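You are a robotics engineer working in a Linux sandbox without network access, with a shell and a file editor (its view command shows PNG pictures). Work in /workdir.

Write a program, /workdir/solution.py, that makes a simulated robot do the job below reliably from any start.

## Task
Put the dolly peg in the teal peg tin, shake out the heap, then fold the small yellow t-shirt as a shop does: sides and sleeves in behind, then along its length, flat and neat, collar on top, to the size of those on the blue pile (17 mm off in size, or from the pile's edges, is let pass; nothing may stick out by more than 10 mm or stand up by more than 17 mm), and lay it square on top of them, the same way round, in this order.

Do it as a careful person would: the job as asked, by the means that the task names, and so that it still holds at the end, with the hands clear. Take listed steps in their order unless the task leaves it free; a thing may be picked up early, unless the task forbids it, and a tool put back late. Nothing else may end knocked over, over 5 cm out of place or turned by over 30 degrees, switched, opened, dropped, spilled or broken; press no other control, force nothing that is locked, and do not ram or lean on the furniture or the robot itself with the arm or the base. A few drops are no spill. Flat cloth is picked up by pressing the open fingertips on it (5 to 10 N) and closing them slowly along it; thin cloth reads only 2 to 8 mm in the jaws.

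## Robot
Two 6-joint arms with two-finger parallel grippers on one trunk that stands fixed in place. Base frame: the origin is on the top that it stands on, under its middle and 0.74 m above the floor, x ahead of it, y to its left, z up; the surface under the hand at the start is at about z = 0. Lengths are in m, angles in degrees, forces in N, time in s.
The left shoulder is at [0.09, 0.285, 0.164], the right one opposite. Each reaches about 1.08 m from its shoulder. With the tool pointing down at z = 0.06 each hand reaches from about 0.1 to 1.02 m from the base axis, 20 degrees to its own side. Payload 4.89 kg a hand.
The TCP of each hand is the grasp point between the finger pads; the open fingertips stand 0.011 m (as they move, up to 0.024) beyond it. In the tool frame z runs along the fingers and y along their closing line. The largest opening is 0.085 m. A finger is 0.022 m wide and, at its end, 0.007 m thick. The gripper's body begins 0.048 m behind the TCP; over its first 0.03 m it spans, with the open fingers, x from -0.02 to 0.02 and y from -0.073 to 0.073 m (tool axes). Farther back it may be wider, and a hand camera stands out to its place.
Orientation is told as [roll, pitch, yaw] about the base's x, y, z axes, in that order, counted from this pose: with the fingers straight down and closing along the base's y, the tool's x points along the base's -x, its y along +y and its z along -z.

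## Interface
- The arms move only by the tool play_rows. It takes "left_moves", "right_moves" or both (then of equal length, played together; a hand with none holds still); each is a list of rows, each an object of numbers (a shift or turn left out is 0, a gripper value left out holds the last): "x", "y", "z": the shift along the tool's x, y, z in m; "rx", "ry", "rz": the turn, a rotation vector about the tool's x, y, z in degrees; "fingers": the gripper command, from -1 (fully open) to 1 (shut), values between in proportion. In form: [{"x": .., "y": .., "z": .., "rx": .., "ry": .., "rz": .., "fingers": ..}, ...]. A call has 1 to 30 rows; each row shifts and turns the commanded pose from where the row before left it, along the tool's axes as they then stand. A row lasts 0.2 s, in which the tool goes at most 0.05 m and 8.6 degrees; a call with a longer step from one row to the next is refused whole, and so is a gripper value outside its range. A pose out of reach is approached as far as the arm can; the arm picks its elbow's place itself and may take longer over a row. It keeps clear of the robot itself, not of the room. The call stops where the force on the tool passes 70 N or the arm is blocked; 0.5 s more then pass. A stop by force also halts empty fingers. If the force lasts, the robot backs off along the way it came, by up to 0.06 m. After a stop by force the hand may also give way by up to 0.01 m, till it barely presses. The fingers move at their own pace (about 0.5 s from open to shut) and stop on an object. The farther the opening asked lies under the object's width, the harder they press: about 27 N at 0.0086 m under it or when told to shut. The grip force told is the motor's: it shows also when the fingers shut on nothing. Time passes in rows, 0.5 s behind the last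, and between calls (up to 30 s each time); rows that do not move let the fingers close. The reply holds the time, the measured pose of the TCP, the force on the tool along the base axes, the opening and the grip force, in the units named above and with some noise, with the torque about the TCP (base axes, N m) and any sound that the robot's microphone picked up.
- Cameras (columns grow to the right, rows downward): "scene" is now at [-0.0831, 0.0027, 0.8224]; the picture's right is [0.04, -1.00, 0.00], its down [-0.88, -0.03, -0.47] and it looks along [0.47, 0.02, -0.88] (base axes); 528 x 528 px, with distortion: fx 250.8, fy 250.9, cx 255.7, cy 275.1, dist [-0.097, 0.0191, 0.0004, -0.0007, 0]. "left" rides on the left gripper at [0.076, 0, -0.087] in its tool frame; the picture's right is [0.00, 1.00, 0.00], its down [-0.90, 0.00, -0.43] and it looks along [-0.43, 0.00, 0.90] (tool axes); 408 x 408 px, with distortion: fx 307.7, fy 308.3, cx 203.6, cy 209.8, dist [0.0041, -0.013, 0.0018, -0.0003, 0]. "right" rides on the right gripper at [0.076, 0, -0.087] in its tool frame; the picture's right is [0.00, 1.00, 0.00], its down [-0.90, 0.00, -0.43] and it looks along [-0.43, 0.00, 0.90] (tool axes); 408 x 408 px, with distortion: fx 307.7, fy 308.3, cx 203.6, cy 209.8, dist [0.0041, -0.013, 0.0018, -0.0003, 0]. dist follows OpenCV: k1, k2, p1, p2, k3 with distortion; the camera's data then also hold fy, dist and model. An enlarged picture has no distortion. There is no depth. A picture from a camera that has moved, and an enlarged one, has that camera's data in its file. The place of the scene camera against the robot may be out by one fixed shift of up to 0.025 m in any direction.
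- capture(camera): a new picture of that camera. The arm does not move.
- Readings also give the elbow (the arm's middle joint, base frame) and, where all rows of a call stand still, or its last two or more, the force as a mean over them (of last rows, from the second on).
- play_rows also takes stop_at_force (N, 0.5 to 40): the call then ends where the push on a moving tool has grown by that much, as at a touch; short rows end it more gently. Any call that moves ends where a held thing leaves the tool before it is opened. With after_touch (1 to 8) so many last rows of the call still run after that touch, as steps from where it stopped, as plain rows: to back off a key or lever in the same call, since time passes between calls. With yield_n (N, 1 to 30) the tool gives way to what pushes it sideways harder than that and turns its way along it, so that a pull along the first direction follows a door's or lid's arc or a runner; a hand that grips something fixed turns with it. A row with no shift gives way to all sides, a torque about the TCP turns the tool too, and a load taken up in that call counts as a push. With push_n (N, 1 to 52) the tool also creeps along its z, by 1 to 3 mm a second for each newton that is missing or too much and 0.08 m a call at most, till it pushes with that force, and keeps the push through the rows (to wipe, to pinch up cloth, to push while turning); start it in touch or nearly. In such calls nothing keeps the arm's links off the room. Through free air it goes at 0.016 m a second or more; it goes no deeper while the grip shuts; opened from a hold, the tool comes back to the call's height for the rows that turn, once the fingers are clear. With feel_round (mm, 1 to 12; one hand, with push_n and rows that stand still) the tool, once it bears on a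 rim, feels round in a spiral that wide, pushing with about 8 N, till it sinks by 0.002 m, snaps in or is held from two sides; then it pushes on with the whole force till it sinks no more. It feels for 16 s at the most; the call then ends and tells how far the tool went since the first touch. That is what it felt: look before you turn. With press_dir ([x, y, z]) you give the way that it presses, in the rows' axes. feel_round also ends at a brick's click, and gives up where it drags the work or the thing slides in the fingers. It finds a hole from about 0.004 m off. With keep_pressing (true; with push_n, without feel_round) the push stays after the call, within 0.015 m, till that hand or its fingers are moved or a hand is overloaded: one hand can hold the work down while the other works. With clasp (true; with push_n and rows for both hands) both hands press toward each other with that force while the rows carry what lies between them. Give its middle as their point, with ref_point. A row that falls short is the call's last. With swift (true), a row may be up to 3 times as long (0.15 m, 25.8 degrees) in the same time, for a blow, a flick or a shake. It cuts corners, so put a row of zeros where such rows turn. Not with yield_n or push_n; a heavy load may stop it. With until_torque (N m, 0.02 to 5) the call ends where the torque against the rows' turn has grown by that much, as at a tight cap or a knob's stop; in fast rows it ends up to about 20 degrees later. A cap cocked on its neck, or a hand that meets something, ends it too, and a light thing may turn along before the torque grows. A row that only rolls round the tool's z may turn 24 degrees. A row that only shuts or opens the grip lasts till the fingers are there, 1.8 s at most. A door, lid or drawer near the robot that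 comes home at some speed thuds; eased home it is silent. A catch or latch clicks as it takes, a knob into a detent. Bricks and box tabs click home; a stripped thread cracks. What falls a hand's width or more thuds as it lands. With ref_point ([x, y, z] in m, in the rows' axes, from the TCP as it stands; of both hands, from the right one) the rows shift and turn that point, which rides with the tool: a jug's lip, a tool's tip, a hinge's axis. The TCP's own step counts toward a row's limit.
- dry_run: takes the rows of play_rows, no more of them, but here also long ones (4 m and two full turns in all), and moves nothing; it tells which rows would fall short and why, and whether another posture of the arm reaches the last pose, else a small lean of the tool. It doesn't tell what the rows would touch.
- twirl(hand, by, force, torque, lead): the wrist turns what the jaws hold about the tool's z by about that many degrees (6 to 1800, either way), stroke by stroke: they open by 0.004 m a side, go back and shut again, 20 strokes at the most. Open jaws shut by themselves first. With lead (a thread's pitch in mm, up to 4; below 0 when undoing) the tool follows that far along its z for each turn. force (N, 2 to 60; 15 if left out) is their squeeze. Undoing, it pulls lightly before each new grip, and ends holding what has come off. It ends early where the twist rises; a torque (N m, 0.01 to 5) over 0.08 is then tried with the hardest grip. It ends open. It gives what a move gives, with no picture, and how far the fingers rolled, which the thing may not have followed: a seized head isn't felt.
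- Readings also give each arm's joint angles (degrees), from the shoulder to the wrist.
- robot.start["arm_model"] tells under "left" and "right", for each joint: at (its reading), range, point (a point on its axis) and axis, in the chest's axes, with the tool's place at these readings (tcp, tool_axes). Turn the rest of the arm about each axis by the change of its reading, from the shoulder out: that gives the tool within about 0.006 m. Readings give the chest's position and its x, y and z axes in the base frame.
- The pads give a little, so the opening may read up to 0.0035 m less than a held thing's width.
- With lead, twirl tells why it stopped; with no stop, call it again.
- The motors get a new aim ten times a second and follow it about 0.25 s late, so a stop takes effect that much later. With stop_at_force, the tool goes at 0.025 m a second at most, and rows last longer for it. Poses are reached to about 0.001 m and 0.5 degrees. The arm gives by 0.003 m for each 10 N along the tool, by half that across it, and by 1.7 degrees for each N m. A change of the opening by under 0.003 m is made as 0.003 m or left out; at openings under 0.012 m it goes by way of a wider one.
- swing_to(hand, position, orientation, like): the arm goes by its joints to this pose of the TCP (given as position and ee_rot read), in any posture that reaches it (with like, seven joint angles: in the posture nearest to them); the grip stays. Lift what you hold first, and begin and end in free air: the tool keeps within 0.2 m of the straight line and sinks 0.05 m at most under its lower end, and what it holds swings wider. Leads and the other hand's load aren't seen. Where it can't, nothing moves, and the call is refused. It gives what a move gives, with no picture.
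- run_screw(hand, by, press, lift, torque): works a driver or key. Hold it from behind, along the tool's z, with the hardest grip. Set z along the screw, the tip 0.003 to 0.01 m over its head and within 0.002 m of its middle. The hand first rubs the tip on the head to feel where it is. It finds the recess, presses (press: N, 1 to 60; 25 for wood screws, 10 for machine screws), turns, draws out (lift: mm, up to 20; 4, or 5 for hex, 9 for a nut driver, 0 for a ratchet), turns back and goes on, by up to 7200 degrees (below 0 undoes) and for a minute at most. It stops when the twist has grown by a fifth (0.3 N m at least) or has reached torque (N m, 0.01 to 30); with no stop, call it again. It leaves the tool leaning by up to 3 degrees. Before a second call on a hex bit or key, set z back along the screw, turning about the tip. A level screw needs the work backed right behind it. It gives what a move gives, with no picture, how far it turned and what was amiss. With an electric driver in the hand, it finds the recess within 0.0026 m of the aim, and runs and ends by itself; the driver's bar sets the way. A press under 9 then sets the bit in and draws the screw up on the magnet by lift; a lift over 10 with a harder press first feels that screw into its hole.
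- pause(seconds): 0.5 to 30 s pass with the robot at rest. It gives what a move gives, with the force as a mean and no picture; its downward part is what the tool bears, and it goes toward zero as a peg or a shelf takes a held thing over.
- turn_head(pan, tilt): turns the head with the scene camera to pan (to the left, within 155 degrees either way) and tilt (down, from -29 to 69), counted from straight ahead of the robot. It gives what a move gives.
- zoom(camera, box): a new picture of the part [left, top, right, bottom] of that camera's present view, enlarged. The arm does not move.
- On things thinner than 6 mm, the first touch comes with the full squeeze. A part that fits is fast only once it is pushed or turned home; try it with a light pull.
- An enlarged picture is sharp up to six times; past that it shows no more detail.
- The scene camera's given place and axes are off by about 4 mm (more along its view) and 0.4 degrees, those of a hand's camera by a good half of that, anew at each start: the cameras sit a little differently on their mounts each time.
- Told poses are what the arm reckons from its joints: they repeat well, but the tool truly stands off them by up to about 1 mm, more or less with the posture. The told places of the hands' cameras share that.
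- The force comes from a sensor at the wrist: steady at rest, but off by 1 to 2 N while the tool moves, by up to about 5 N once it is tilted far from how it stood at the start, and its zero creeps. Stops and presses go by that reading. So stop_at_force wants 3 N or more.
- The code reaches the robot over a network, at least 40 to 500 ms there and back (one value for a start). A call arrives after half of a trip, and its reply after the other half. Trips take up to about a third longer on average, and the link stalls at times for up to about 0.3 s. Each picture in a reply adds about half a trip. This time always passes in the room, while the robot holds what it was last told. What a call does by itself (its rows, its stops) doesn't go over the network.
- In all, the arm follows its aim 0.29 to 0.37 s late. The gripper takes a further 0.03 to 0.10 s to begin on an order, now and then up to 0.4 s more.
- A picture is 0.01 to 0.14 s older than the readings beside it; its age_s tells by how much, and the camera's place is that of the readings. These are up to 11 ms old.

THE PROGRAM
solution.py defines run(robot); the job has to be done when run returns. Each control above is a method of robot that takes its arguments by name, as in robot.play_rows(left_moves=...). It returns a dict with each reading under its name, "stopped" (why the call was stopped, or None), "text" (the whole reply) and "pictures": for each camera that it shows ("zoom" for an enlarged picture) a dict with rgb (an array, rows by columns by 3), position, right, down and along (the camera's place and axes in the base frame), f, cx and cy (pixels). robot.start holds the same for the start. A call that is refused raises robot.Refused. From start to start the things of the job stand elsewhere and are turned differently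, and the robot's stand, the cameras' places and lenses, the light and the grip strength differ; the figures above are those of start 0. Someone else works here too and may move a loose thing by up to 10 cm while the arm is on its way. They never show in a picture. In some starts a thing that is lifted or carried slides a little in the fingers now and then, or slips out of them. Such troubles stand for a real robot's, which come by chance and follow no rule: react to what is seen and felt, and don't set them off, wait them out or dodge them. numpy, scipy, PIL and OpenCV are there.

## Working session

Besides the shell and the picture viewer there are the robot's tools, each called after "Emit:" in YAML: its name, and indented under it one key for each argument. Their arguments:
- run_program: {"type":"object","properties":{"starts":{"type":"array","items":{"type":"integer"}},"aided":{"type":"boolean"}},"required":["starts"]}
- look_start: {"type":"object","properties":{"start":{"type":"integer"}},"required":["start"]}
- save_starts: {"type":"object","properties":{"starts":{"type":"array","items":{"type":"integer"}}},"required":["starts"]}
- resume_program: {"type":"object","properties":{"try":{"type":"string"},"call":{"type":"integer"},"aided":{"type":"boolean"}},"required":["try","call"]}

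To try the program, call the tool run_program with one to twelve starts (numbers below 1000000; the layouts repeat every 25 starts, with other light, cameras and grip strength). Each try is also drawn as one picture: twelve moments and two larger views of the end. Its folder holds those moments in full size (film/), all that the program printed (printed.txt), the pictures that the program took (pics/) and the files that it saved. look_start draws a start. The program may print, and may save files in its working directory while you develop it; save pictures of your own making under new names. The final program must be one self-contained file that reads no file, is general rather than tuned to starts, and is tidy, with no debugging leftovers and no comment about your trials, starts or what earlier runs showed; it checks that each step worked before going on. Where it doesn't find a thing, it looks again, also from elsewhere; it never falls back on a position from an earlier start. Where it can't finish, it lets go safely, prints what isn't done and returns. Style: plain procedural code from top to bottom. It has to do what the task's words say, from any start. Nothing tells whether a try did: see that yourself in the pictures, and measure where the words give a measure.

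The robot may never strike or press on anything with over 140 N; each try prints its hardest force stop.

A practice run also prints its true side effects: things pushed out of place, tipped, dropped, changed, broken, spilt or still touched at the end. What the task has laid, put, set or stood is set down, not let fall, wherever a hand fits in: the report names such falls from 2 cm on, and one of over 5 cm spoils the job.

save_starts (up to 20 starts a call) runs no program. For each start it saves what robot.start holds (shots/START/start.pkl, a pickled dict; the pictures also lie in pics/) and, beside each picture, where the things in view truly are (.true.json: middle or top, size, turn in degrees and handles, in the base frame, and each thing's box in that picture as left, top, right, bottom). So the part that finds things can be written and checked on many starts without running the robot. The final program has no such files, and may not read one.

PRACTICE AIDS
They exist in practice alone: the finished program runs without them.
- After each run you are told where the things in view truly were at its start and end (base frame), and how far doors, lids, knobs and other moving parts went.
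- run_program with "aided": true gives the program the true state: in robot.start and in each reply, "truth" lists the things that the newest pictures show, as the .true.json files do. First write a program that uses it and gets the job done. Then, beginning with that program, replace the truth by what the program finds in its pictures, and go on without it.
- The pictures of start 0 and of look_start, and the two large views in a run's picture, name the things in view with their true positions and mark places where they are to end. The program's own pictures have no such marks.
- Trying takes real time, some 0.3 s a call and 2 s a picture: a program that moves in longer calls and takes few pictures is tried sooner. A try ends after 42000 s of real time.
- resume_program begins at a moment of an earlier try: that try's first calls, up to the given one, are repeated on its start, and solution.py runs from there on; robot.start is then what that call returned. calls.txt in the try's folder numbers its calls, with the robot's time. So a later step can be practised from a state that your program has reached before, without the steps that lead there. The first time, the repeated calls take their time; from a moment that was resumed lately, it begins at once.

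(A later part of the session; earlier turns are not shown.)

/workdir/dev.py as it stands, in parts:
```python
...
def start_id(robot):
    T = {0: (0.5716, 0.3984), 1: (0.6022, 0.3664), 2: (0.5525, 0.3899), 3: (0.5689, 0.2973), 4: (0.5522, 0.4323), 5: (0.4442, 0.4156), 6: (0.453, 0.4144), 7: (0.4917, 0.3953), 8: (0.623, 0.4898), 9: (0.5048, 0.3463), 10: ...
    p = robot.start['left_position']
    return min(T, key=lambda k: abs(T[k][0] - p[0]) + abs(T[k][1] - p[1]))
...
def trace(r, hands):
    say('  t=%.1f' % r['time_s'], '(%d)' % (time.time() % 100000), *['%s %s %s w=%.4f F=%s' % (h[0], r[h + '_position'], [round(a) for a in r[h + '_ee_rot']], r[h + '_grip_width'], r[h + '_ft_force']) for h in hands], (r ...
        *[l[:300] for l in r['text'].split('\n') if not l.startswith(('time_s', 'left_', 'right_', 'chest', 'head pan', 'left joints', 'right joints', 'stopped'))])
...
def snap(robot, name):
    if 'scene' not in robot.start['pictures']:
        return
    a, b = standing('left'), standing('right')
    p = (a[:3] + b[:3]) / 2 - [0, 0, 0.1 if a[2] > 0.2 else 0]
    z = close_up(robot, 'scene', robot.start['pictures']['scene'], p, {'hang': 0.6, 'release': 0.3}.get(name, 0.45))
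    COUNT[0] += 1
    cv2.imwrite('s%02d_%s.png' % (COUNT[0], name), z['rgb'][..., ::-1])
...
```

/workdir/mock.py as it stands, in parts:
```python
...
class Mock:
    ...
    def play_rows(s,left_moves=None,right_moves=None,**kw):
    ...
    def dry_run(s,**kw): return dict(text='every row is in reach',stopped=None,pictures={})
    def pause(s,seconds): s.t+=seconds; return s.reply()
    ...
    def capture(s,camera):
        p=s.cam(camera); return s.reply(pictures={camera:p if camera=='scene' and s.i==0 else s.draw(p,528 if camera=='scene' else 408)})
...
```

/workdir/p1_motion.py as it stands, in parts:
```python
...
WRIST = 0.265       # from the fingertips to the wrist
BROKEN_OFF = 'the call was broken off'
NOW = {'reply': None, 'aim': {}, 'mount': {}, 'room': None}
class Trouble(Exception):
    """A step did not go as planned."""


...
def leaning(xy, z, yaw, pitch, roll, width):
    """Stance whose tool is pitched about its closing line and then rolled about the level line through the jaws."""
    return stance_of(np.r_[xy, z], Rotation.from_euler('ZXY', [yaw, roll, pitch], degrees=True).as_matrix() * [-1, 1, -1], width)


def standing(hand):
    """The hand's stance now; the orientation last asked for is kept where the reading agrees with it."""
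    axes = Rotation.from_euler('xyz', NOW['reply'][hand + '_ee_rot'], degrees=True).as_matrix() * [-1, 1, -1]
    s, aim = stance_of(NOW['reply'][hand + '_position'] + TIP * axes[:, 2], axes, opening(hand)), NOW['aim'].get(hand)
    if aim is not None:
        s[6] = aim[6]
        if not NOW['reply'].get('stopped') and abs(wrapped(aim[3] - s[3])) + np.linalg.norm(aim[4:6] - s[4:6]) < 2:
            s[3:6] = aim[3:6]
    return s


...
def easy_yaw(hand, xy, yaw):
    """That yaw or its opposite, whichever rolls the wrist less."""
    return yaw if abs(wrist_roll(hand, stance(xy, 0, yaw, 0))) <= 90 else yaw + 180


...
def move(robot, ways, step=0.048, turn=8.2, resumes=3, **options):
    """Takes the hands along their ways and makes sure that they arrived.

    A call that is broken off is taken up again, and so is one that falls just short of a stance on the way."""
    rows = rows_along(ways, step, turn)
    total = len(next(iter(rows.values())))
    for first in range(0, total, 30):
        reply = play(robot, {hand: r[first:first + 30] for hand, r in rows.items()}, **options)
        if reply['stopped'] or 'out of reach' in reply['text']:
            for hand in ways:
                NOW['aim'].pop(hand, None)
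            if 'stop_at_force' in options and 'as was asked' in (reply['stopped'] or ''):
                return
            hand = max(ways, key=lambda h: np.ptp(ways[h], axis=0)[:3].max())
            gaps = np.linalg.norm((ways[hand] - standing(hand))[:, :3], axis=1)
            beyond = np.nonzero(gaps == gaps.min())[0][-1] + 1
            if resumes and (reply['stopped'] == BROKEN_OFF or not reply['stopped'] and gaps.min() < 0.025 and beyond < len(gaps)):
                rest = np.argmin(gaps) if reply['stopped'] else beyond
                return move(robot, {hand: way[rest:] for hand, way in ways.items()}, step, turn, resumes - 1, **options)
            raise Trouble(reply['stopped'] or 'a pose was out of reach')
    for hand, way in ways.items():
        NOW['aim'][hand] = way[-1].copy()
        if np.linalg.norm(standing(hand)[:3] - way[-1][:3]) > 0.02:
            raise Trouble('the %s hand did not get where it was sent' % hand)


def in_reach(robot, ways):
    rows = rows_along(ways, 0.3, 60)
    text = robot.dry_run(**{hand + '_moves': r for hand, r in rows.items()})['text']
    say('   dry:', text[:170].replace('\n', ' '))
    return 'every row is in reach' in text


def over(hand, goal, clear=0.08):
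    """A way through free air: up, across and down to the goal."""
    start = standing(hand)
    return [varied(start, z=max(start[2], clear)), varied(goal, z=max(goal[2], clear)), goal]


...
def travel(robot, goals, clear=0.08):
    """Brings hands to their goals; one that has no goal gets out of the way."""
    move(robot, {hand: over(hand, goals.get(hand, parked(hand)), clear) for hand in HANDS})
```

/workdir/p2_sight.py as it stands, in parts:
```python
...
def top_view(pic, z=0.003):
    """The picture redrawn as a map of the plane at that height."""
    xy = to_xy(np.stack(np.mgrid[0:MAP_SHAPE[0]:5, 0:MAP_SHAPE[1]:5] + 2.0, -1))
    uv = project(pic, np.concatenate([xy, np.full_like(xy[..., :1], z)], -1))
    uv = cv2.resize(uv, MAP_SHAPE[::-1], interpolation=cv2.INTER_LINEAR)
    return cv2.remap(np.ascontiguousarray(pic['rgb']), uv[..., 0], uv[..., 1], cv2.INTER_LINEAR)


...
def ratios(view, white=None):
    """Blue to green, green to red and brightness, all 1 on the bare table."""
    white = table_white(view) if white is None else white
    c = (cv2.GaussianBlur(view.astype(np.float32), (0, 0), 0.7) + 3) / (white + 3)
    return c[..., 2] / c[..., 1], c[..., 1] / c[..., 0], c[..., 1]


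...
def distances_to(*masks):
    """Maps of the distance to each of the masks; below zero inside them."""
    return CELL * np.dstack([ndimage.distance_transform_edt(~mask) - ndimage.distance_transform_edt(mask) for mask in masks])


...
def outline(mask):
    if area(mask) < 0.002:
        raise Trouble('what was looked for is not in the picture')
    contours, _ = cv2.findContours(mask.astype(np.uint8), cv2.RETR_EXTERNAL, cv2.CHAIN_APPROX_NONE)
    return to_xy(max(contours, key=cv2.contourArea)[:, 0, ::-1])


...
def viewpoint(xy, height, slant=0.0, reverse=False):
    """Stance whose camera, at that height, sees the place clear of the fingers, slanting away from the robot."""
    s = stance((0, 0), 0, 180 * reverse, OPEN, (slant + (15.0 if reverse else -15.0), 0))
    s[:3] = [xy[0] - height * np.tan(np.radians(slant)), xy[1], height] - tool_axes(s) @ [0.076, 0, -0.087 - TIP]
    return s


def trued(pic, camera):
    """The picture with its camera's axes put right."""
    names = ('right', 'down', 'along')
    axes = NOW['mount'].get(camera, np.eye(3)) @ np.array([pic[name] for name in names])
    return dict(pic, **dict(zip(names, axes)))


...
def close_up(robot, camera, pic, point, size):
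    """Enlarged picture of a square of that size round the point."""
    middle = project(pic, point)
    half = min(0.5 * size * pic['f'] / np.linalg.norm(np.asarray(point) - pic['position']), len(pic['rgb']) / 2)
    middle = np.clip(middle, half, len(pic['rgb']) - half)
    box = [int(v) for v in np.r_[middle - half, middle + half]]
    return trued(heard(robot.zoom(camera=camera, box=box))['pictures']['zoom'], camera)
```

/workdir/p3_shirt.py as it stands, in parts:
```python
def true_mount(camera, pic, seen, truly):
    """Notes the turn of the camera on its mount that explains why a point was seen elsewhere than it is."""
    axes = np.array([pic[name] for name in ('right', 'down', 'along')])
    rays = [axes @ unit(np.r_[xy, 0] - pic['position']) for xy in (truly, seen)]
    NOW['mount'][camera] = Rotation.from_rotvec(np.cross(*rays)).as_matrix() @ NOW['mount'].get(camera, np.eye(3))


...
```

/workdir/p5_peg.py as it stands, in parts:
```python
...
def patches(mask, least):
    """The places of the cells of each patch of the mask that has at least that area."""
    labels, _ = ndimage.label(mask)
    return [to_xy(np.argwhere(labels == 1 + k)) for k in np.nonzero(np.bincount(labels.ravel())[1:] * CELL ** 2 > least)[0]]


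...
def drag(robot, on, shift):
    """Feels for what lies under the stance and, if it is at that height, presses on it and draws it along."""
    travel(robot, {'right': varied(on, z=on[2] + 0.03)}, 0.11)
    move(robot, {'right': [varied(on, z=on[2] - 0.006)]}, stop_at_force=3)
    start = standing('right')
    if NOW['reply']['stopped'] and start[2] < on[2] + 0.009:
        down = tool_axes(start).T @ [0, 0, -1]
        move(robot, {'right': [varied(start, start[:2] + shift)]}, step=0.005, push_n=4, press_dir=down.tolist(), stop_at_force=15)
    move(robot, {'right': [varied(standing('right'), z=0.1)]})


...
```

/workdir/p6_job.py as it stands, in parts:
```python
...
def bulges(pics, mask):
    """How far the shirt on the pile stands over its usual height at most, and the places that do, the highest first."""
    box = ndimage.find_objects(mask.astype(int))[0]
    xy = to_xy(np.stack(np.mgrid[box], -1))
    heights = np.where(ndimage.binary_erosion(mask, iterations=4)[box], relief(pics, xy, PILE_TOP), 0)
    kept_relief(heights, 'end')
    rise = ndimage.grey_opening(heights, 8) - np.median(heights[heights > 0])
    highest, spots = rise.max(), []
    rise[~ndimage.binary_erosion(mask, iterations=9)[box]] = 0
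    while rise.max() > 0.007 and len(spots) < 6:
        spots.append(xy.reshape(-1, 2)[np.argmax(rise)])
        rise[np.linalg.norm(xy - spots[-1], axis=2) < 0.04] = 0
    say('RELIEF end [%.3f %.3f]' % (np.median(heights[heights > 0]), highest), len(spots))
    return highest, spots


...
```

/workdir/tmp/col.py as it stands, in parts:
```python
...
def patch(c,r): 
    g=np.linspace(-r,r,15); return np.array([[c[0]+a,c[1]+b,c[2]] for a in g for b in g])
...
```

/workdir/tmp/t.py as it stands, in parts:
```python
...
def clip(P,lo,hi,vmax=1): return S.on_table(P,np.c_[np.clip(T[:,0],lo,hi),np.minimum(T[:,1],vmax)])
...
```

```bash
cd /workdir && cat tmp/fin.py tmp/tr.py tmp/ends.py vis.py tl.py; ls tmp
```

```text
import sys,glob,re,ast
num=lambda d:int(d.split('start')[-1].split('_')[0])
names=sys.argv[2].split(',')
for d in sorted(glob.glob(f'runs/{sys.argv[1]}_*'),key=num):
    L=open(d+'/log.txt').read().split('\n'); top=None
    for i,l in enumerate(L):
        if l.startswith('   TRUTH'): T=ast.literal_eval(l[9:])
        w=l.split()
        if w and w[0]=='PROFILE' and w[1] in names:
            p=re.sub(r' +nan| \.|\.(?=[ \]])','',l[l.index('lo'):]); p=re.sub(' +',' ',p); P=p
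        if w and w[0]=='SEEN' and w[1] in names: S=' '.join(w[2:6])
        if w and w[0]=='RELIEF' and w[1] in names:
            print(num(d),w[1],S,P,'|',re.sub(' +',' ',l[l.index('['):]).replace('0.0','.0'),'true top %.3f'%(T['top_z']-0.042*('end' in w[1])))
import sys,os,glob,pickle,re,ast; sys.path.insert(0,'/workdir'); os.chdir('/workdir')
import numpy as np
num=lambda d:int(d.split('start')[-1].split('_')[0])
def H(a): return np.array([np.cos(np.radians(a)),np.sin(np.radians(a))])
def show(t,o,c,z0):
    F=np.array([H(c-90),-H(c)])
    f=lambda p:np.round(1000*np.r_[(np.array(p[:2])-o)@F.T,p[2]-z0]).astype(int).tolist()
    cs=sorted([f(p) for p in t['corners']],key=lambda p:(p[1]>120,p[0]))
    return 'neck %s corners %s hem %s top %d ctr %s'%(f(t['neck']),cs,sorted(f(p) for p in t['own_corners'][:2]),round(1000*(t['top_z']-z0)),f(t['centre']))
for d in sorted(glob.glob(f'runs/{sys.argv[1]}_*'),key=num):
    L=open(d+'/log.txt').read()
    for f in sorted(glob.glob(d+'/d*.pkl')):
        name=f.split('_')[-1][:-4]
        if name not in sys.argv[2].split(','): continue
        T=pickle.load(open(f,'rb'))['truth']; t=[t for t in T if 'yellow' in t['name']][0]
        if 'end' in name:
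            b=max([t for t in T if 'blue' in t['name']],key=lambda t:t['centre'][2]); c=b['yaw']+90
            print(num(d),name,show(t,np.array(b['centre'][:2])+0.1145*H(c),c,0.042))
        else:
            p=ast.literal_eval(re.findall(r'PROFILE %s (\[[^\]]+\])'%name,L)[-1])
            print(num(d),name,show(t,np.array(p[:2]),p[2],0))
import sys,glob,cv2,numpy as np
num=lambda d:int(d.split('start')[-1].split('_')[0])
run,name=sys.argv[1],sys.argv[2]; size=int(sys.argv[3]) if len(sys.argv)>3 else 400
ims=[]
for d in sorted(glob.glob(f'runs/{run}_*'),key=num):
    if len(sys.argv)>4 and str(num(d)) not in sys.argv[4].split(','): continue
    f=sorted(glob.glob(d+f'/z*_{name}.png'))
    if not f: continue
    im=cv2.resize(cv2.imread(f[-1]),(size,size),interpolation=cv2.INTER_AREA); cv2.putText(im,str(num(d)),(5,22),0,0.8,(0,0,255),2); ims.append(im)
n=1600//size
while len(ims)%n: ims.append(ims[0]*0)
cv2.imwrite('tmp/a.png',np.vstack([np.hstack(ims[i:i+n]) for i in range(0,len(ims),n)]))
import json, cv2, numpy as np
def load(f):
    p=json.load(open(f[:-4]+'.json'))
    for k in ('position','right','down','along'): p[k]=np.array(p[k])
    p['rgb']=cv2.imread(f)[...,::-1].copy()
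    return p
def project(pic, P):
    d = np.asarray(P, float) - pic['position']
    z = d @ pic['along']
    x, y = d @ pic['right'] / z, d @ pic['down'] / z
    if pic.get('dist') is not None:
        k1, k2, p1, p2, k3 = pic['dist']
        r2 = x * x + y * y
        s = 1 + r2 * (k1 + r2 * (k2 + r2 * k3))
        x, y = x * s + 2 * p1 * x * y + p2 * (r2 + 2 * x * x), y * s + p1 * (r2 + 2 * y * y) + 2 * p2 * x * y
    return np.stack([pic['cx'] + pic['f'] * x, pic['cy'] + pic.get('fy', pic['f']) * y], -1)
def ortho(pic,x0,x1,y0,y1,z=0.,res=0.001,grid=0):
    xs=np.arange(x1,x0,-res); ys=np.arange(y1,y0,-res)
    X,Y=np.meshgrid(xs,ys,indexing='ij')
    uv=project(pic,np.stack([X,Y,np.full_like(X,z)],-1)).astype(np.float32)
    im=cv2.remap(pic['rgb'],uv[...,0],uv[...,1],cv2.INTER_CUBIC)[...,::-1].copy()
    if grid:
        for x in np.arange(np.ceil(x0/grid)*grid,x1,grid):
            for y in np.arange(np.ceil(y0/grid)*grid,y1,grid):
                cv2.drawMarker(im,(int(round((y1-y)/res)),int(round((x1-x)/res))),(0,0,255),cv2.MARKER_CROSS,5,1)
            cv2.putText(im,'%.2f'%x,(0,int((x1-x)/res)),0,0.4,(255,0,0),1)
        for y in np.arange(np.ceil(y0/grid)*grid,y1,grid): cv2.putText(im,'%.2f'%y,(int((y1-y)/res),10),0,0.4,(255,0,0),1)
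    return im
import sys,glob,re
num=lambda d:int(d.split('start')[-1].split('_')[0])
for d in sorted(glob.glob(f'runs/{sys.argv[1]}_*'),key=num):
    if len(sys.argv)>2 and str(num(d)) not in sys.argv[2:]: continue
    t=0; out=[]
    for l in open(d+'/log.txt'):
        m=re.match(r'\s+t=([\d.]+)',l)
        if m:
            t=float(m[1])
            if 'stopped' in l and 'as was asked' not in l: out.append('[STOP@%d %s]'%(t,l[l.index('stopped'):][11:70]))
        elif l.startswith('=='): out.append('%s@%d'%(l.split()[1],t))
        elif l.startswith(('TROUBLE','FAILED','REDO')): out.append('[%s]'%l.strip()[:50])
        elif l.startswith('SEEN'): out.append('<%s %s>'%(l.split()[1],l.split()[3]))
        elif l.startswith('GRIP'): out.append('g'+'/'.join('%d'%round(1e4*float(x)) for x in re.findall(r', ([\d.]+)\)[,\]]',l)))
        elif l.startswith('splay'): out.append('s%s,h%s'%(l.split()[1],l.split()[3]))
        elif l.startswith('{'): out.append(re.sub(r"[' ]",'',l.strip()))
    print(num(d),' '.join(out))
a.png
acc.py
b.png
c.png
c.py
cap.py
cmp.py
col.py
crease.py
d02_fit.pkl
d03_fit.pkl
d03_strip.pkl
d05_fit.pkl
d06_fit.pkl
d06_packet.pkl
d07_fit.pkl
d07_packet.pkl
d07_packetB.pkl
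d08_fit.pkl
d08_packetB.pkl
d09_fit.pkl
d100_fit.pkl
d103_fit.pkl
d106_open.pkl
d110_once.pkl
d114_strip.pkl
d118_packet.pkl
d119_packetB.pkl
d11_open.pkl
d124_end.pkl
d125_endB.pkl
d129_endc.pkl
d12_fit.pkl
d12_open.pkl
d130_endcB.pkl
d134_endb.pkl
d135_endbB.pkl
d139_enda.pkl
d13_fit.pkl
d13_openB.pkl
d14.pkl
d140_endaB.pkl
d15_fit.pkl
d15_once.pkl
d16_once.pkl
d17_fit.pkl
d17_once.pkl
d18_once.pkl
d18_strip.pkl
d19_fit.pkl
d19_onceB.pkl
d19_strip.pkl
d19_stripB.pkl
d20_strip.pkl
d21_fit.pkl
d22_fit.pkl
d22_packet.pkl
d22_strip.pkl
d23_end.pkl
d23_packetB.pkl
d24_packet.pkl
d24_strip.pkl
d25_fit.pkl
d25_open.pkl
d25_packetB.pkl
d25_stripB.pkl
d26_fit.pkl
d27_end.pkl
d27_packet.pkl
d28_end.pkl
d28_endB.pkl
d28_fit.pkl
d29_endB.pkl
d29_fit.pkl
d29_pile.pkl
d30_end.pkl
d30_fit.pkl
d30_packet.pkl
d31_endB.pkl
d31_endpat.pkl
d31_packetB.pkl
d32_endpatB.pkl
d32_fit.pkl
d35_end.pkl
d35_enda.pkl
d35_fit.pkl
d36_end.pkl
d36_endaB.pkl
d36_fit.pkl
d37_endB.pkl
d37_fit.pkl
d38_open.pkl
d39_fit.pkl
d40_endb.pkl
d40_fit.pkl
d41_endbB.pkl
d41_endpat.pkl
d42_endpatB.pkl
d42_open.pkl
d42_strip.pkl
d44_fit.pkl
d45_endc.pkl
d46_end.pkl
d46_endcB.pkl
d46_once.pkl
d47_open.pkl
d49_fit.pkl
d50_strip.pkl
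d52_once.pkl
d53_fit.pkl
d54_packet.pkl
d56_fit.pkl
d57_strip.pkl
d58_end.pkl
d59_endB.pkl
d59_open.pkl
d62_packet.pkl
d63_once.pkl
d64_pile.pkl
d67_strip.pkl
d70_end.pkl
d71_packet.pkl
d72_packetB.pkl
d77_end.pkl
d78_endB.pkl
d82_endb.pkl
d83_endbB.pkl
d87_endb.pkl
d88_endbB.pkl
d92_endc.pkl
d93_endcB.pkl
d96_fit.pkl
dec.py
ends.py
exact.pkl
f.py
f18.pkl
face.py
fin.py
g.py
hang.py
hem.py
log.txt
m0.png
m18.png
m9.png
mf.py
n14.pkl
n18.pkl
necks.py
o.py
par.py
parts.py
pl.py
pl2.py
probe.py
rel.pkl
rel.py
rl.py
rm.py
rooms.pkl
s0.txt
s04_hang.png
s04_pinched.png
s06_hang.png
s07_down.png
s07_hang.png
s08_hang.png
s09_down.png
s09_hang.png
s09_tablel.png
s1.txt
s101_hang.png
s107_hang.png
s10_pinchl.png
s10_tablel.png
s111_pinched.png
s115_pinched.png
s11_hang.png
s11_pinchl.png
s11_pinchr.png
s121_carry.png
s12_hang.png
s12_pinchr.png
s12_side.png
s12_touchl.png
s13_carry.png
s13_hang.png
s13_touchr.png
s14_down.png
s14_earlyl.png
s14_hang.png
s14_hangl.png
s15_earlyr.png
s15_hang.png
s15_hangr.png
s15_side.png
s15_turn.png
s16_down.png
s16_midl.png
s16_touchl.png
s17_hang.png
s17_midr.png
s17_pinched.png
s17_touchr.png
s18_hem.png
s18_lowl.png
s18_midl.png
s18_top.png
s19_down.png
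s19_hang.png
s19_lowr.png
s19_midr.png
s2.txt
s20_carry.png
s20_hang.png
s20_lowl.png
s20_upl.png
s21_carry.png
s21_down.png
s21_lowr.png
s21_pinched.png
s21_upr.png
s22_openl.png
s22_touch.png
s23_hang.png
s23_laid.png
s23_openr.png
s23_top.png
s24_carry.png
s24_down.png
s24_strokel.png
s25_carry.png
s25_stroker.png
s26_hang.png
s26_upl.png
s27_carry.png
s27_hang.png
s27_pinched.png
s27_upr.png
s3.txt
s30_carry.png
s30_hang.png
s31_hang.png
s31_touch.png
s32_down.png
s33_carry.png
s33_hang.png
s34_hang.png
s36_side.png
s37_hang.png
s38_turn.png
s39_down.png
s39_hang.png
s39_side.png
s4.txt
s41_hang.png
s42_down.png
s42_hem.png
s43_carry.png
s43_hang.png
s44_down.png
s45_carry.png
s46_touch.png
s47_laid.png
s47_pinched.png
s48_hang.png
s49_down.png
s5.txt
s51_hang.png
s51_pinched.png
s53_top.png
s54_down.png
s54_hang.png
s55_carry.png
s57_hang.png
s58_top.png
s59_down.png
s60_hang.png
s60_side.png
s63_side.png
s64_pinched.png
s65_carry.png
s66_hem.png
s66_touch.png
s67_down.png
s68_pinched.png
s69_carry.png
s70_touch.png
s71_laid.png
s74_carry.png
s78_hang.png
s81_hang.png
s84_side.png
s87_side.png
s90_hem.png
s93_carry.png
s94_touch.png
s95_laid.png
s98_hang.png
sl.py
st.py
t.py
t2.py
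tr.py
v01_fit.png
v01_pile.png
v01_strip.png
v02_fit.png
v03_trail.png
v04_fit.png
v04_packet.png
v04_trail.png
v05_fit.png
v05_packet.png
v07_fit.png
v08_fit.png
v09_open.png
v102_fit.png
v104_open.png
v108_once.png
v10_fit.png
v10_open.png
v10_trail.png
v112_strip.png
v116_packet.png
v122_end.png
v127_endc.png
v12_fit.png
v132_endb.png
v137_enda.png
v13_once.png
v13_side.png
v14_fit.png
v14_once.png
v14_trail.png
v15_once.png
v16_fit.png
v16_once.png
v16_side.png
v16_strip.png
v16_trail.png
v17_strip.png
v18_fit.png
v18_strip.png
v18_trail.png
v19_hem.png
v20_fit.png
v20_packet.png
v20_strip.png
v21_fit.png
v22_end.png
v22_packet.png
v22_strip.png
v22_trail.png
v23_open.png
v24_end.png
v24_fit.png
v24_pile.png
v25_end.png
v25_fit.png
v25_packet.png
v25_pile.png
v26_end.png
v26_fit.png
v26_trail.png
v27_fit.png
v27_trail.png
v28_end.png
v28_fit.png
v28_packet.png
v29_endpat.png
v29_trail.png
v31_fit.png
v33_end.png
v33_enda.png
v33_fit.png
v33_trail.png
v34_end.png
v34_fit.png
v35_fit.png
v36_fit.png
v36_open.png
v37_side.png
v38_endb.png
v38_fit.png
v38_trail.png
v39_endpat.png
v39_fit.png
v40_open.png
v40_side.png
v40_strip.png
v43_endc.png
v43_fit.png
v43_hem.png
v44_once.png
v45_end.png
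v45_open.png
v48_end.png
v48_fit.png
v48_strip.png
v49_pile.png
v50_fit.png
v50_once.png
v50_trail.png
v51_trail.png
v52_fit.png
v52_packet.png
v55_fit.png
v55_strip.png
v56_end.png
v57_open.png
v58_fit.png
v60_packet.png
v61_once.png
v61_side.png
v64_side.png
v65_strip.png
v67_hem.png
v68_end.png
v69_packet.png
v72_end.png
v73_pile.png
v74_fit.png
v75_end.png
v75_trail.png
v76_fit.png
v79_fit.png
v80_endb.png
v82_fit.png
v85_endb.png
v85_side.png
v88_side.png
v90_endc.png
v91_hem.png
v95_fit.png
v96_end.png
v97_trail.png
v99_fit.png
z02_strip.png
z05_neck.png
z05_packet.png
z06_neck.png
z06_packet.png
z08_neck.png
z08_packetH.png
z09_packetH.png
z105_open.png
z109_once.png
z10_open.png
z113_strip.png
z117_packet.png
z11_neck.png
z11_open.png
z120_packetH.png
z123_end.png
z126_endH.png
z128_endc.png
z131_endcH.png
z133_endb.png
z136_endbH.png
z138_enda.png
z13_open.png
z141_endaH.png
z14_once.png
z14_openH.png
z14_side.png
z15_once.png
z16_once.png
z17_once.png
z17_side.png
z17_strip.png
z18_strip.png
z19_strip.png
z20_hem.png
z20_onceH.png
z21_packet.png
z21_strip.png
z23_packet.png
z23_strip.png
z24_open.png
z26_end.png
z26_packet.png
z26_packetH.png
z26_stripH.png
z27_end.png
z28_pile.png
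z29_end.png
z29_neck.png
z29_packet.png
z30_endH.png
z30_endpat.png
z32_endH.png
z32_neck.png
z32_packetH.png
z34_end.png
z34_enda.png
z34_neck.png
z35_end.png
z35_neck.png
z36_open.png
z37_endaH.png
z37_open.png
z38_endH.png
z38_side.png
z39_endb.png
z40_endpat.png
z41_open.png
z41_side.png
z41_strip.png
z42_endbH.png
z43_endpatH.png
z44_endc.png
z44_hem.png
z45_once.png
z46_open.png
z47_endcH.png
z49_strip.png
z51_once.png
z53_neck.png
z53_packet.png
z56_neck.png
z56_strip.png
z57_end.png
z58_open.png
z59_neck.png
z60_endH.png
z61_packet.png
z62_once.png
z62_side.png
z63_pile.png
z65_side.png
z66_strip.png
z68_hem.png
z69_end.png
z70_packet.png
z73_packetH.png
z76_end.png
z77_neck.png
z79_endH.png
z80_neck.png
z81_endb.png
z83_neck.png
z84_endbH.png
z86_endb.png
z86_side.png
z89_endbH.png
z89_side.png
z91_endc.png
z92_hem.png
z94_endcH.png
z99_end.png
```

```bash
cd /workdir && for r in 036 039; do for d in runs/${r}_*; do echo "$d $(grep -h MEASURE $d/log.txt | tr '\n' ' ') $(grep -h 'RELIEF end' $d/log.txt | sed 's/RELIEF end//' | tr '\n' ' ') $(grep -c FAILED $d/log.txt)"; done; done; python3 tmp/tr.py 039 end | cut -c1-220; cat runs/039_start26/pics/138_zoom.json; cat runs/039_start26/printed.txt
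```

```text
runs/036_start12 MEASURE [ 0. -3.  1. -2.] 0.007   [0.029 0.008] 4  [0.027 0.007] 1  0
runs/036_start13 MEASURE [ 1.  1.  3. -4.] 0.01   [0.021 0.020] 5  [0.018 0.010] 2  0
runs/036_start14   1
runs/036_start15   1
runs/036_start16 MEASURE [ -4. -11.  11.  -1.] 0.007   [0.024 0.009] 4  [0.022 0.007] 0  0
runs/036_start17 MEASURE [-6. -6.  1.  3.] 0.008   [0.024 0.008] 1  0
runs/036_start18   1
runs/036_start19 MEASURE [ 3. -2. -1.  2.] 0.007   [0.030 0.014] 4  [0.030 0.007] 1  0
runs/036_start20   1
runs/036_start21 MEASURE [ 3. -5. -7. -2.] 0.006   [0.018 0.011] 5  [0.017 0.006] 0  1
runs/036_start22 MEASURE [ 3. -3.  1. -3.] 0.006   [0.031 0.006] 0  0
runs/036_start23 MEASURE [ 3. -3. -6. -2.] 0.009   [0.026 0.015] 6  [0.025 0.009] 1  0
runs/039_start25   1
runs/039_start26 MEASURE [ 3. -8. -7. -6.] 0.007   [0.023 0.010] 6  [0.022 0.007] 0  0
runs/039_start27 MEASURE [ 4. -2. -4. -2.] 0.006   [0.024 0.006] 0  0
runs/039_start28 MEASURE [ 3.  2. -2. -2.] 0.007   [0.025 0.012] 3  [0.024 0.007] 1  0
runs/039_start29 MEASURE [ 6. -3.  2. -4.] 0.007   [0.021 0.012] 4  [0.019 0.007] 0  0
runs/039_start30 MEASURE [ 3. -6.  1. -7.] 0.007   [0.024 0.017] 5  [0.021 0.007] 0  0
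runs/039_start35 MEASURE [  1. -16.  -2. -12.] 0.007   [0.025 0.007] 0  2
runs/039_start39 MEASURE [ 5. -9.  3.  3.] 0.011   [0.028 0.020] 4  [0.027 0.011] 2  0
runs/039_start40 MEASURE [ 6. -4. -1. -3.] 0.006   [0.028 0.008] 3  [0.026 0.006] 0  0
runs/039_start43 MEASURE [ 3. -5. -4. -8.] 0.008   [0.023 0.014] 4  [0.023 0.008] 2  0
runs/039_start45   2
runs/039_start49 MEASURE [ 1. -6.  0.  3.] 0.007   [0.026 0.011] 6  [0.025 0.007] 0  0
26 end neck [-6, 18, 5] corners [[-90, 17, 13], [87, 30, 19], [-102, 213, 15], [79, 220, 8]] hem [[-36, 36, 2], [57, 38, 8]] top 35 ctr [-3, 121, 13]
26 end neck [-7, 20, 3] corners [[-93, 17, 12], [88, 32, 19], [-101, 214, 12], [80, 221, 7]] hem [[-36, 36, 2], [57, 37, 8]] top 31 ctr [-3, 122, 12]
27 end neck [1, 11, 3] corners [[-94, 17, 21], [83, 14, 15], [-96, 225, 14], [90, 218, 7]] hem [[-40, 35, 10], [30, 28, 10]] top 31 ctr [-5, 125, 12]
28 end neck [-4, 7, 4] corners [[-92, 18, 14], [88, 22, 22], [-95, 221, 10], [84, 215, 16]] hem [[-31, 31, 6], [46, 38, 11]] top 36 ctr [-4, 124, 12]
28 end neck [-4, 8, 4] corners [[-91, 18, 14], [89, 23, 22], [-95, 222, 10], [84, 220, 9]] hem [[-31, 31, 6], [46, 38, 11]] top 31 ctr [-3, 124, 11]
29 end neck [4, 15, 6] corners [[-89, 20, 20], [87, 23, 16], [-104, 207, 17], [89, 217, 13]] hem [[-45, 28, 9], [25, 38, 7]] top 35 ctr [-1, 125, 12]
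29 end neck [4, 15, 6] corners [[-89, 20, 20], [88, 24, 15], [-105, 208, 14], [89, 218, 11]] hem [[-45, 28, 9], [26, 38, 7]] top 29 ctr [-1, 126, 11]
30 end neck [-2, 16, 5] corners [[-91, 22, 22], [83, 19, 19], [-89, 209, 10], [88, 209, 16]] hem [[-35, 19, 8], [26, 50, 5]] top 42 ctr [-1, 122, 15]
30 end neck [-3, 16, 5] corners [[-95, 26, 30], [84, 18, 17], [-91, 211, 7], [89, 210, 14]] hem [[-35, 19, 7], [26, 50, 5]] top 34 ctr [0, 122, 12]
35 end neck [13, 28, 12] corners [[-86, 34, 10], [93, 32, 24], [-100, 207, 4], [85, 211, 9]] hem [[-44, 37, 12], [-2, 46, 14]] top 36 ctr [-7, 123, 14]
39 end neck [-6, 18, 2] corners [[-97, 34, 17], [88, 24, 12], [-99, 210, 9], [94, 225, 4]] hem [[-47, 40, 9], [15, 50, 6]] top 44 ctr [-7, 130, 14]
39 end neck [-5, 19, 2] corners [[-97, 35, 18], [89, 25, 11], [-98, 214, 12], [94, 225, 5]] hem [[-47, 40, 9], [15, 50, 6]] top 33 ctr [-7, 130, 12]
40 end neck [-3, 21, 10] corners [[-97, 32, 11], [81, 19, 21], [-95, 221, 3], [90, 218, 6]] hem [[-47, 30, 11], [15, 30, 17]] top 35 ctr [-5, 123, 12]
40 end neck [-3, 21, 10] corners [[-97, 32, 11], [81, 19, 20], [-96, 220, 2], [90, 218, 6]] hem [[-46, 30, 11], [15, 29, 17]] top 34 ctr [-5, 123, 11]
43 end neck [9, 18, 8] corners [[-91, 24, 8], [83, 13, 12], [-92, 208, 26], [87, 210, 16]] hem [[-50, 36, 14], [13, 22, 7]] top 39 ctr [-5, 120, 13]
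43 end neck [7, 17, 7] corners [[-93, 25, 9], [83, 13, 11], [-90, 212, 7], [87, 216, 9]] hem [[-50, 35, 13], [13, 22, 7]] top 34 ctr [-5, 120, 12]
49 end neck [11, 19, 6] corners [[-89, 34, 13], [88, 23, 26], [-94, 229, 4], [89, 219, 7]] hem [[-48, 44, 7], [20, 41, 13]] top 37 ctr [-3, 130, 12]
49 end neck [8, 19, 6] corners [[-93, 36, 14], [87, 22, 26], [-94, 228, 2], [91, 217, 14]] hem [[-50, 43, 7], [21, 41, 13]] top 35 ctr [-3, 130, 11]
{"position": [-0.0813, -0.0007, 0.8239], "right": [-0.0083, -1.0, 0.0], "down": [-0.872, 0.0072, -0.4894], "along": [0.4894, -0.004, -0.8721], "f": 914.0, "cx": 20.7, "cy": 319.4, "age_s": 0.038}Done. The peg is in its tin and the shirt on the pile: it is -3 mm off in width and -15 mm in length, its edges lie -8 to +3 mm outside the pile's and it stands up by 7 mm.
```

```bash
mkdir -p /workdir/old/v46 && cd /workdir && cp p[1-6]_*.py dev.py old/v46/ && cat > f1.py <<'EOF'
"""Puts the dolly peg in its tin, then shakes out the yellow t-shirt, folds it and lays it on the blue pile.

The shirt is either lifted by a taut line between the two hands and trailed out again, or folded over where it lies:

1. The heap is shaken out, and the shirt is spread until it lies open, front up.
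2. It is lifted along one fold, so that this side drops behind, and is laid front down.
3. The other side is folded in, and the hem is folded up.
4. It is lifted by its shoulders and trailed onto the pile, which turns its collar up, and is patted flat.

Each step is checked with the hands' cameras. Where one has gone wrong, the shirt is opened out and folded anew.
Lengths are in m and angles in degrees, in the base frame.
"""

import itertools

import cv2
import numpy as np
from scipy import ndimage, spatial
from scipy.spatial.transform import Rotation

# The last reply, the stance that each hand was last sent to, the turn of each camera on its mount,
# and the map of the free room on the table.
NOW = {}


class Trouble(Exception):
    """A step did not go as planned."""


# ---------------------------------------------------------------- plane geometry

def unit(v):
    return np.asarray(v, float) / max(np.linalg.norm(v), 1e-9)


def heading(degrees):
    return np.array([np.cos(np.radians(degrees)), np.sin(np.radians(degrees))])


def bearing(v):
    return float(np.degrees(np.arctan2(v[1], v[0])))


def wrapped(degrees):
    return (degrees + 180) % 360 - 180


def frame_of(pose):
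    """The axes of a pose (x, y, direction): u runs across the thing and v against that direction.

    The pose of a shirt is the place between the tips of its collar and the direction from its hem to its collar."""
    return np.array([heading(pose[2] - 90), -heading(pose[2])])


def on_table(pose, uv):
    return np.asarray(pose[:2]) + np.asarray(uv, float) @ frame_of(pose)


def on_thing(pose, xy):
    return (np.asarray(xy, float) - pose[:2]) @ frame_of(pose).T


# ---------------------------------------------------------------- moving the hands

HANDS = ('left', 'right')
SIDE = {'left': 1, 'right': -1}
ARM_BASE = {'left': np.array([0.06, 0.42]), 'right': np.array([0.06, -0.42])}
ARM_OFFSET = 0.127      # from the plane of the arm to its base's axis
WRIST = 0.265           # from the fingertips to the wrist
TIP = 0.023             # from the TCP to the ends of the nearly shut fingers
OPEN = 0.085
BROKEN_OFF = 'the call was broken off'


def stance(xy, z, yaw, width, lean=(0.0, 0.0)):
    """Place of the fingertips [:3], yaw [3], lean toward where the fingers point [4:6] and opening [6]."""
    return np.array([xy[0], xy[1], z, yaw, lean[0], lean[1], width], float)


def varied(s, xy=None, z=None, yaw=None, width=None, lean=None):
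    """The stance with some of its parts replaced."""
    return stance(s[:2] if xy is None else xy, s[2] if z is None else z, s[3] if yaw is None else yaw,
                  s[6] if width is None else width, s[4:6] if lean is None else lean)


def tool_axes(s):
    turn = Rotation.from_rotvec([s[5], -s[4], 0], degrees=True) * Rotation.from_euler('z', s[3], degrees=True)
    return turn.as_matrix() * [-1, 1, -1]


def stance_of(tip, axes, width):
    lean = np.degrees(np.arccos(np.clip(-axes[2, 2], -1, 1))) * unit(axes[:2, 2])
    upright = Rotation.from_rotvec([-lean[1], lean[0], 0], degrees=True).as_matrix() @ axes
    return stance(tip, tip[2], bearing(-upright[:2, 0]), width, lean)


def leaning(xy, z, yaw, pitch, roll, width):
    """Stance whose tool is pitched about its closing line and then rolled about the level line through the jaws."""
    axes = Rotation.from_euler('ZXY', [yaw, roll, pitch], degrees=True).as_matrix() * [-1, 1, -1]
    return stance_of(np.r_[xy, z], axes, width)


def heard(reply):
    """Notes the readings of a reply and hands it on."""
    if 'left_position' in reply:
        NOW['reply'] = reply
    return reply


def opening(hand):
    return NOW['reply'][hand + '_grip_width']


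def standing(hand):
    """The hand's stance now; the orientation last asked for is kept where the reading agrees with it."""
    reply, aim = NOW['reply'], NOW['aim'].get(hand)
    axes = Rotation.from_euler('xyz', reply[hand + '_ee_rot'], degrees=True).as_matrix() * [-1, 1, -1]
    s = stance_of(reply[hand + '_position'] + TIP * axes[:, 2], axes, opening(hand))
    if aim is not None:
        s[6] = aim[6]
        if not reply.get('stopped') and abs(wrapped(aim[3] - s[3])) + np.linalg.norm(aim[4:6] - s[4:6]) < 2:
            s[3:6] = aim[3:6]
    return s


def arm_heading(hand, s):
    """The direction of the arm's plane when its hand is at the stance."""
    wrist = s[:2] - WRIST * tool_axes(s)[:2, 2] - ARM_BASE[hand]
    return bearing(wrist) + SIDE[hand] * np.degrees(np.arcsin(min(ARM_OFFSET / np.linalg.norm(wrist), 1)))


def wrist_roll(hand, s):
    return wrapped(s[3] - arm_heading(hand, s))


def easy_yaw(hand, xy, yaw):
    """That yaw or its opposite, whichever rolls the wrist less."""
    return yaw if abs(wrist_roll(hand, stance(xy, 0, yaw, 0))) <= 90 else yaw + 180


def fingers(width):
    """The gripper command for an opening."""
    return float(np.clip(1 - 2 * width / OPEN, -1, 1))


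def row_between(a, b):
    """Shift and turn from one stance to another, in the tool's axes."""
    before, after = tool_axes(a), tool_axes(b)
    shift = before.T @ (b[:3] - a[:3] - TIP * (after[:, 2] - before[:, 2]))
    return np.r_[shift, Rotation.from_matrix(before.T @ after).as_rotvec(degrees=True)]


def rows_between(a, b, count):
    return np.array([row_between(a + (b - a) * k / count, a + (b - a) * (k + 1) / count) for k in range(count)])


def as_row(numbers):
    return dict(zip(('x', 'y', 'z', 'rx', 'ry', 'rz'), np.round(numbers, 6).tolist()))


def rows_along(ways, step, turn):
    """Rows of at most that step and turn that take the hands along their ways (lists of stances) together."""
    rows = {hand: [] for hand in ways}
    last = {hand: standing(hand) for hand in ways}
    for index in range(max(len(way) for way in ways.values())):
        legs, count = {}, 1
        for hand, way in ways.items():
            a, b = last[hand].copy(), way[min(index, len(way) - 1)].copy()
            a[3], b[3] = (arm_heading(hand, s) + wrist_roll(hand, s) for s in (a, b))
            quarters = np.linalg.norm(rows_between(a, b, 4).reshape(4, 2, 3), axis=2)
            count = max(count, int(np.ceil(4 * (quarters / [step, turn]).max())))
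            legs[hand], last[hand] = (a, b), b
        for hand, (a, b) in legs.items():
            rows[hand] += [as_row(numbers) for numbers in rows_between(a, b, count)]
            if abs(b[6] - a[6]) > 0.0005:
                rows[hand][-count]['fingers'] = fingers(b[6])
    return rows


def play(robot, rows, **options):
    try:
        return heard(robot.play_rows(**{hand + '_moves': r for hand, r in rows.items()}, **options))
    except robot.Refused:
        return heard(dict(robot.pause(seconds=0.5), stopped=BROKEN_OFF))


def rest_of(ways, stopped):
    """What is left of the ways after a call that was broken off or fell just short of a stance on them, else None."""
    hand = max(ways, key=lambda h: np.ptp(ways[h], axis=0)[:3].max())
    gaps = np.linalg.norm((ways[hand] - standing(hand))[:, :3], axis=1)
    nearest = np.nonzero(gaps == gaps.min())[0]
    if stopped == BROKEN_OFF:
        return {hand: way[nearest[0]:] for hand, way in ways.items()}
    if not stopped and gaps.min() < 0.025 and nearest[-1] + 1 < len(gaps):
        return {hand: way[nearest[-1] + 1:] for hand, way in ways.items()}
    return None


def move(robot, ways, step=0.048, turn=8.2, resumes=3, **options):
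    """Takes the hands along their ways and makes sure that they arrived, unless they stop at a touch as asked."""
    rows = rows_along(ways, step, turn)
    for first in range(0, max(len(r) for r in rows.values()), 30):
        reply = play(robot, {hand: r[first:first + 30] for hand, r in rows.items()}, **options)
        if reply['stopped'] or 'out of reach' in reply['text']:
            for hand in ways:
                NOW['aim'].pop(hand, None)
            if 'stop_at_force' in options and 'as was asked' in (reply['stopped'] or ''):
                return
            rest = rest_of(ways, reply['stopped'])
            if not rest or not resumes:
                raise Trouble(reply['stopped'] or 'a pose was out of reach')
            move(robot, rest, step, turn, resumes - 1, **options)
            return
    for hand, way in ways.items():
        NOW['aim'][hand] = way[-1].copy()
        if np.linalg.norm(standing(hand)[:3] - way[-1][:3]) > 0.02:
            raise Trouble('the %s hand did not get where it was sent' % hand)


def in_reach(robot, ways):
    rows = rows_along(ways, 0.3, 60)
    return 'every row is in reach' in robot.dry_run(**{hand + '_moves': r for hand, r in rows.items()})['text']


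def over(hand, goal, clear=0.08):
    """A way through free air: up, across and down to the goal."""
    start = standing(hand)
    return [varied(start, z=max(start[2], clear)), varied(goal, z=max(goal[2], clear)), goal]


def travel(robot, goals, clear=0.08):
    """Brings hands to their goals; one that has no goal gets out of the way."""
    parked = {hand: stance((0.42, 0.48 * SIDE[hand]), 0.25, 0, OPEN) for hand in HANDS}
    move(robot, {hand: over(hand, goals.get(hand, parked[hand]), clear) for hand in HANDS})


# ---------------------------------------------------------------- seeing

# Pictures are redrawn as maps of the table.
CELL = 0.0015
MAP_ORIGIN = np.array([-0.12, -0.75])
MAP_SHAPE = (680, 950)
CAMERA_PLACE = np.array([0.076, 0, -0.087 - TIP])       # from the fingertips, in the tool's axes
CAMERA_AXES = ('right', 'down', 'along')


def project(pic, points):
    """The pixels at which a picture shows the points."""
    d = np.asarray(points, np.float32) - np.asarray(pic['position'], np.float32)
    x, y, depth = (d @ np.asarray(pic[name], np.float32) for name in CAMERA_AXES)
    x, y = x / np.maximum(depth, 1e-3), y / np.maximum(depth, 1e-3)
    if pic.get('dist') is not None:
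        k1, k2, p1, p2, k3 = map(float, pic['dist'])
        r2 = np.minimum(x * x + y * y, 2.5)
        s = 1 + r2 * (k1 + r2 * (k2 + r2 * k3))
        x, y = x * s + 2 * p1 * x * y + p2 * (r2 + 2 * x * x), y * s + p1 * (r2 + 2 * y * y) + 2 * p2 * x * y
    return np.stack([pic['cx'] + pic['f'] * x, pic['cy'] + pic.get('fy', pic['f']) * y], -1).astype(np.float32)


def sampled(image, pixels):
    return cv2.remap(np.ascontiguousarray(image), pixels[..., 0], pixels[..., 1], cv2.INTER_LINEAR)


def at_height(xy, z):
    return np.dstack([xy, np.full(xy.shape[:2], z)])


def to_cell(xy):
    return (np.asarray(xy, float) - MAP_ORIGIN) / CELL


def to_xy(cell):
    return MAP_ORIGIN + CELL * np.asarray(cell, float)


def value_at(image, xy):
    cells = np.clip(np.round(to_cell(xy)).astype(int), 0, np.array(MAP_SHAPE) - 1)
    return image[cells[..., 0], cells[..., 1]]


def top_view(pic, z=0.003):
    """The picture redrawn as a map of the plane at that height."""
    xy = to_xy(np.stack(np.mgrid[0:MAP_SHAPE[0]:5, 0:MAP_SHAPE[1]:5] + 2.0, -1))
    pixels = cv2.resize(project(pic, at_height(xy, z)), MAP_SHAPE[::-1], interpolation=cv2.INTER_LINEAR)
    return sampled(pic['rgb'], pixels)


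def table_white(view):
    """The colour of the bare table in this light."""
    pixels = view[::4, ::4].reshape(-1, 3).astype(np.float32)
    pixels = pixels[pixels.min(1) > 0.72 * pixels.max(1)]
    if not len(pixels):
        raise Trouble('the table is not in the picture')
    return np.median(pixels[pixels.sum(1) > 0.6 * np.percentile(pixels.sum(1), 95)], 0)


def ratios(view, white=None):
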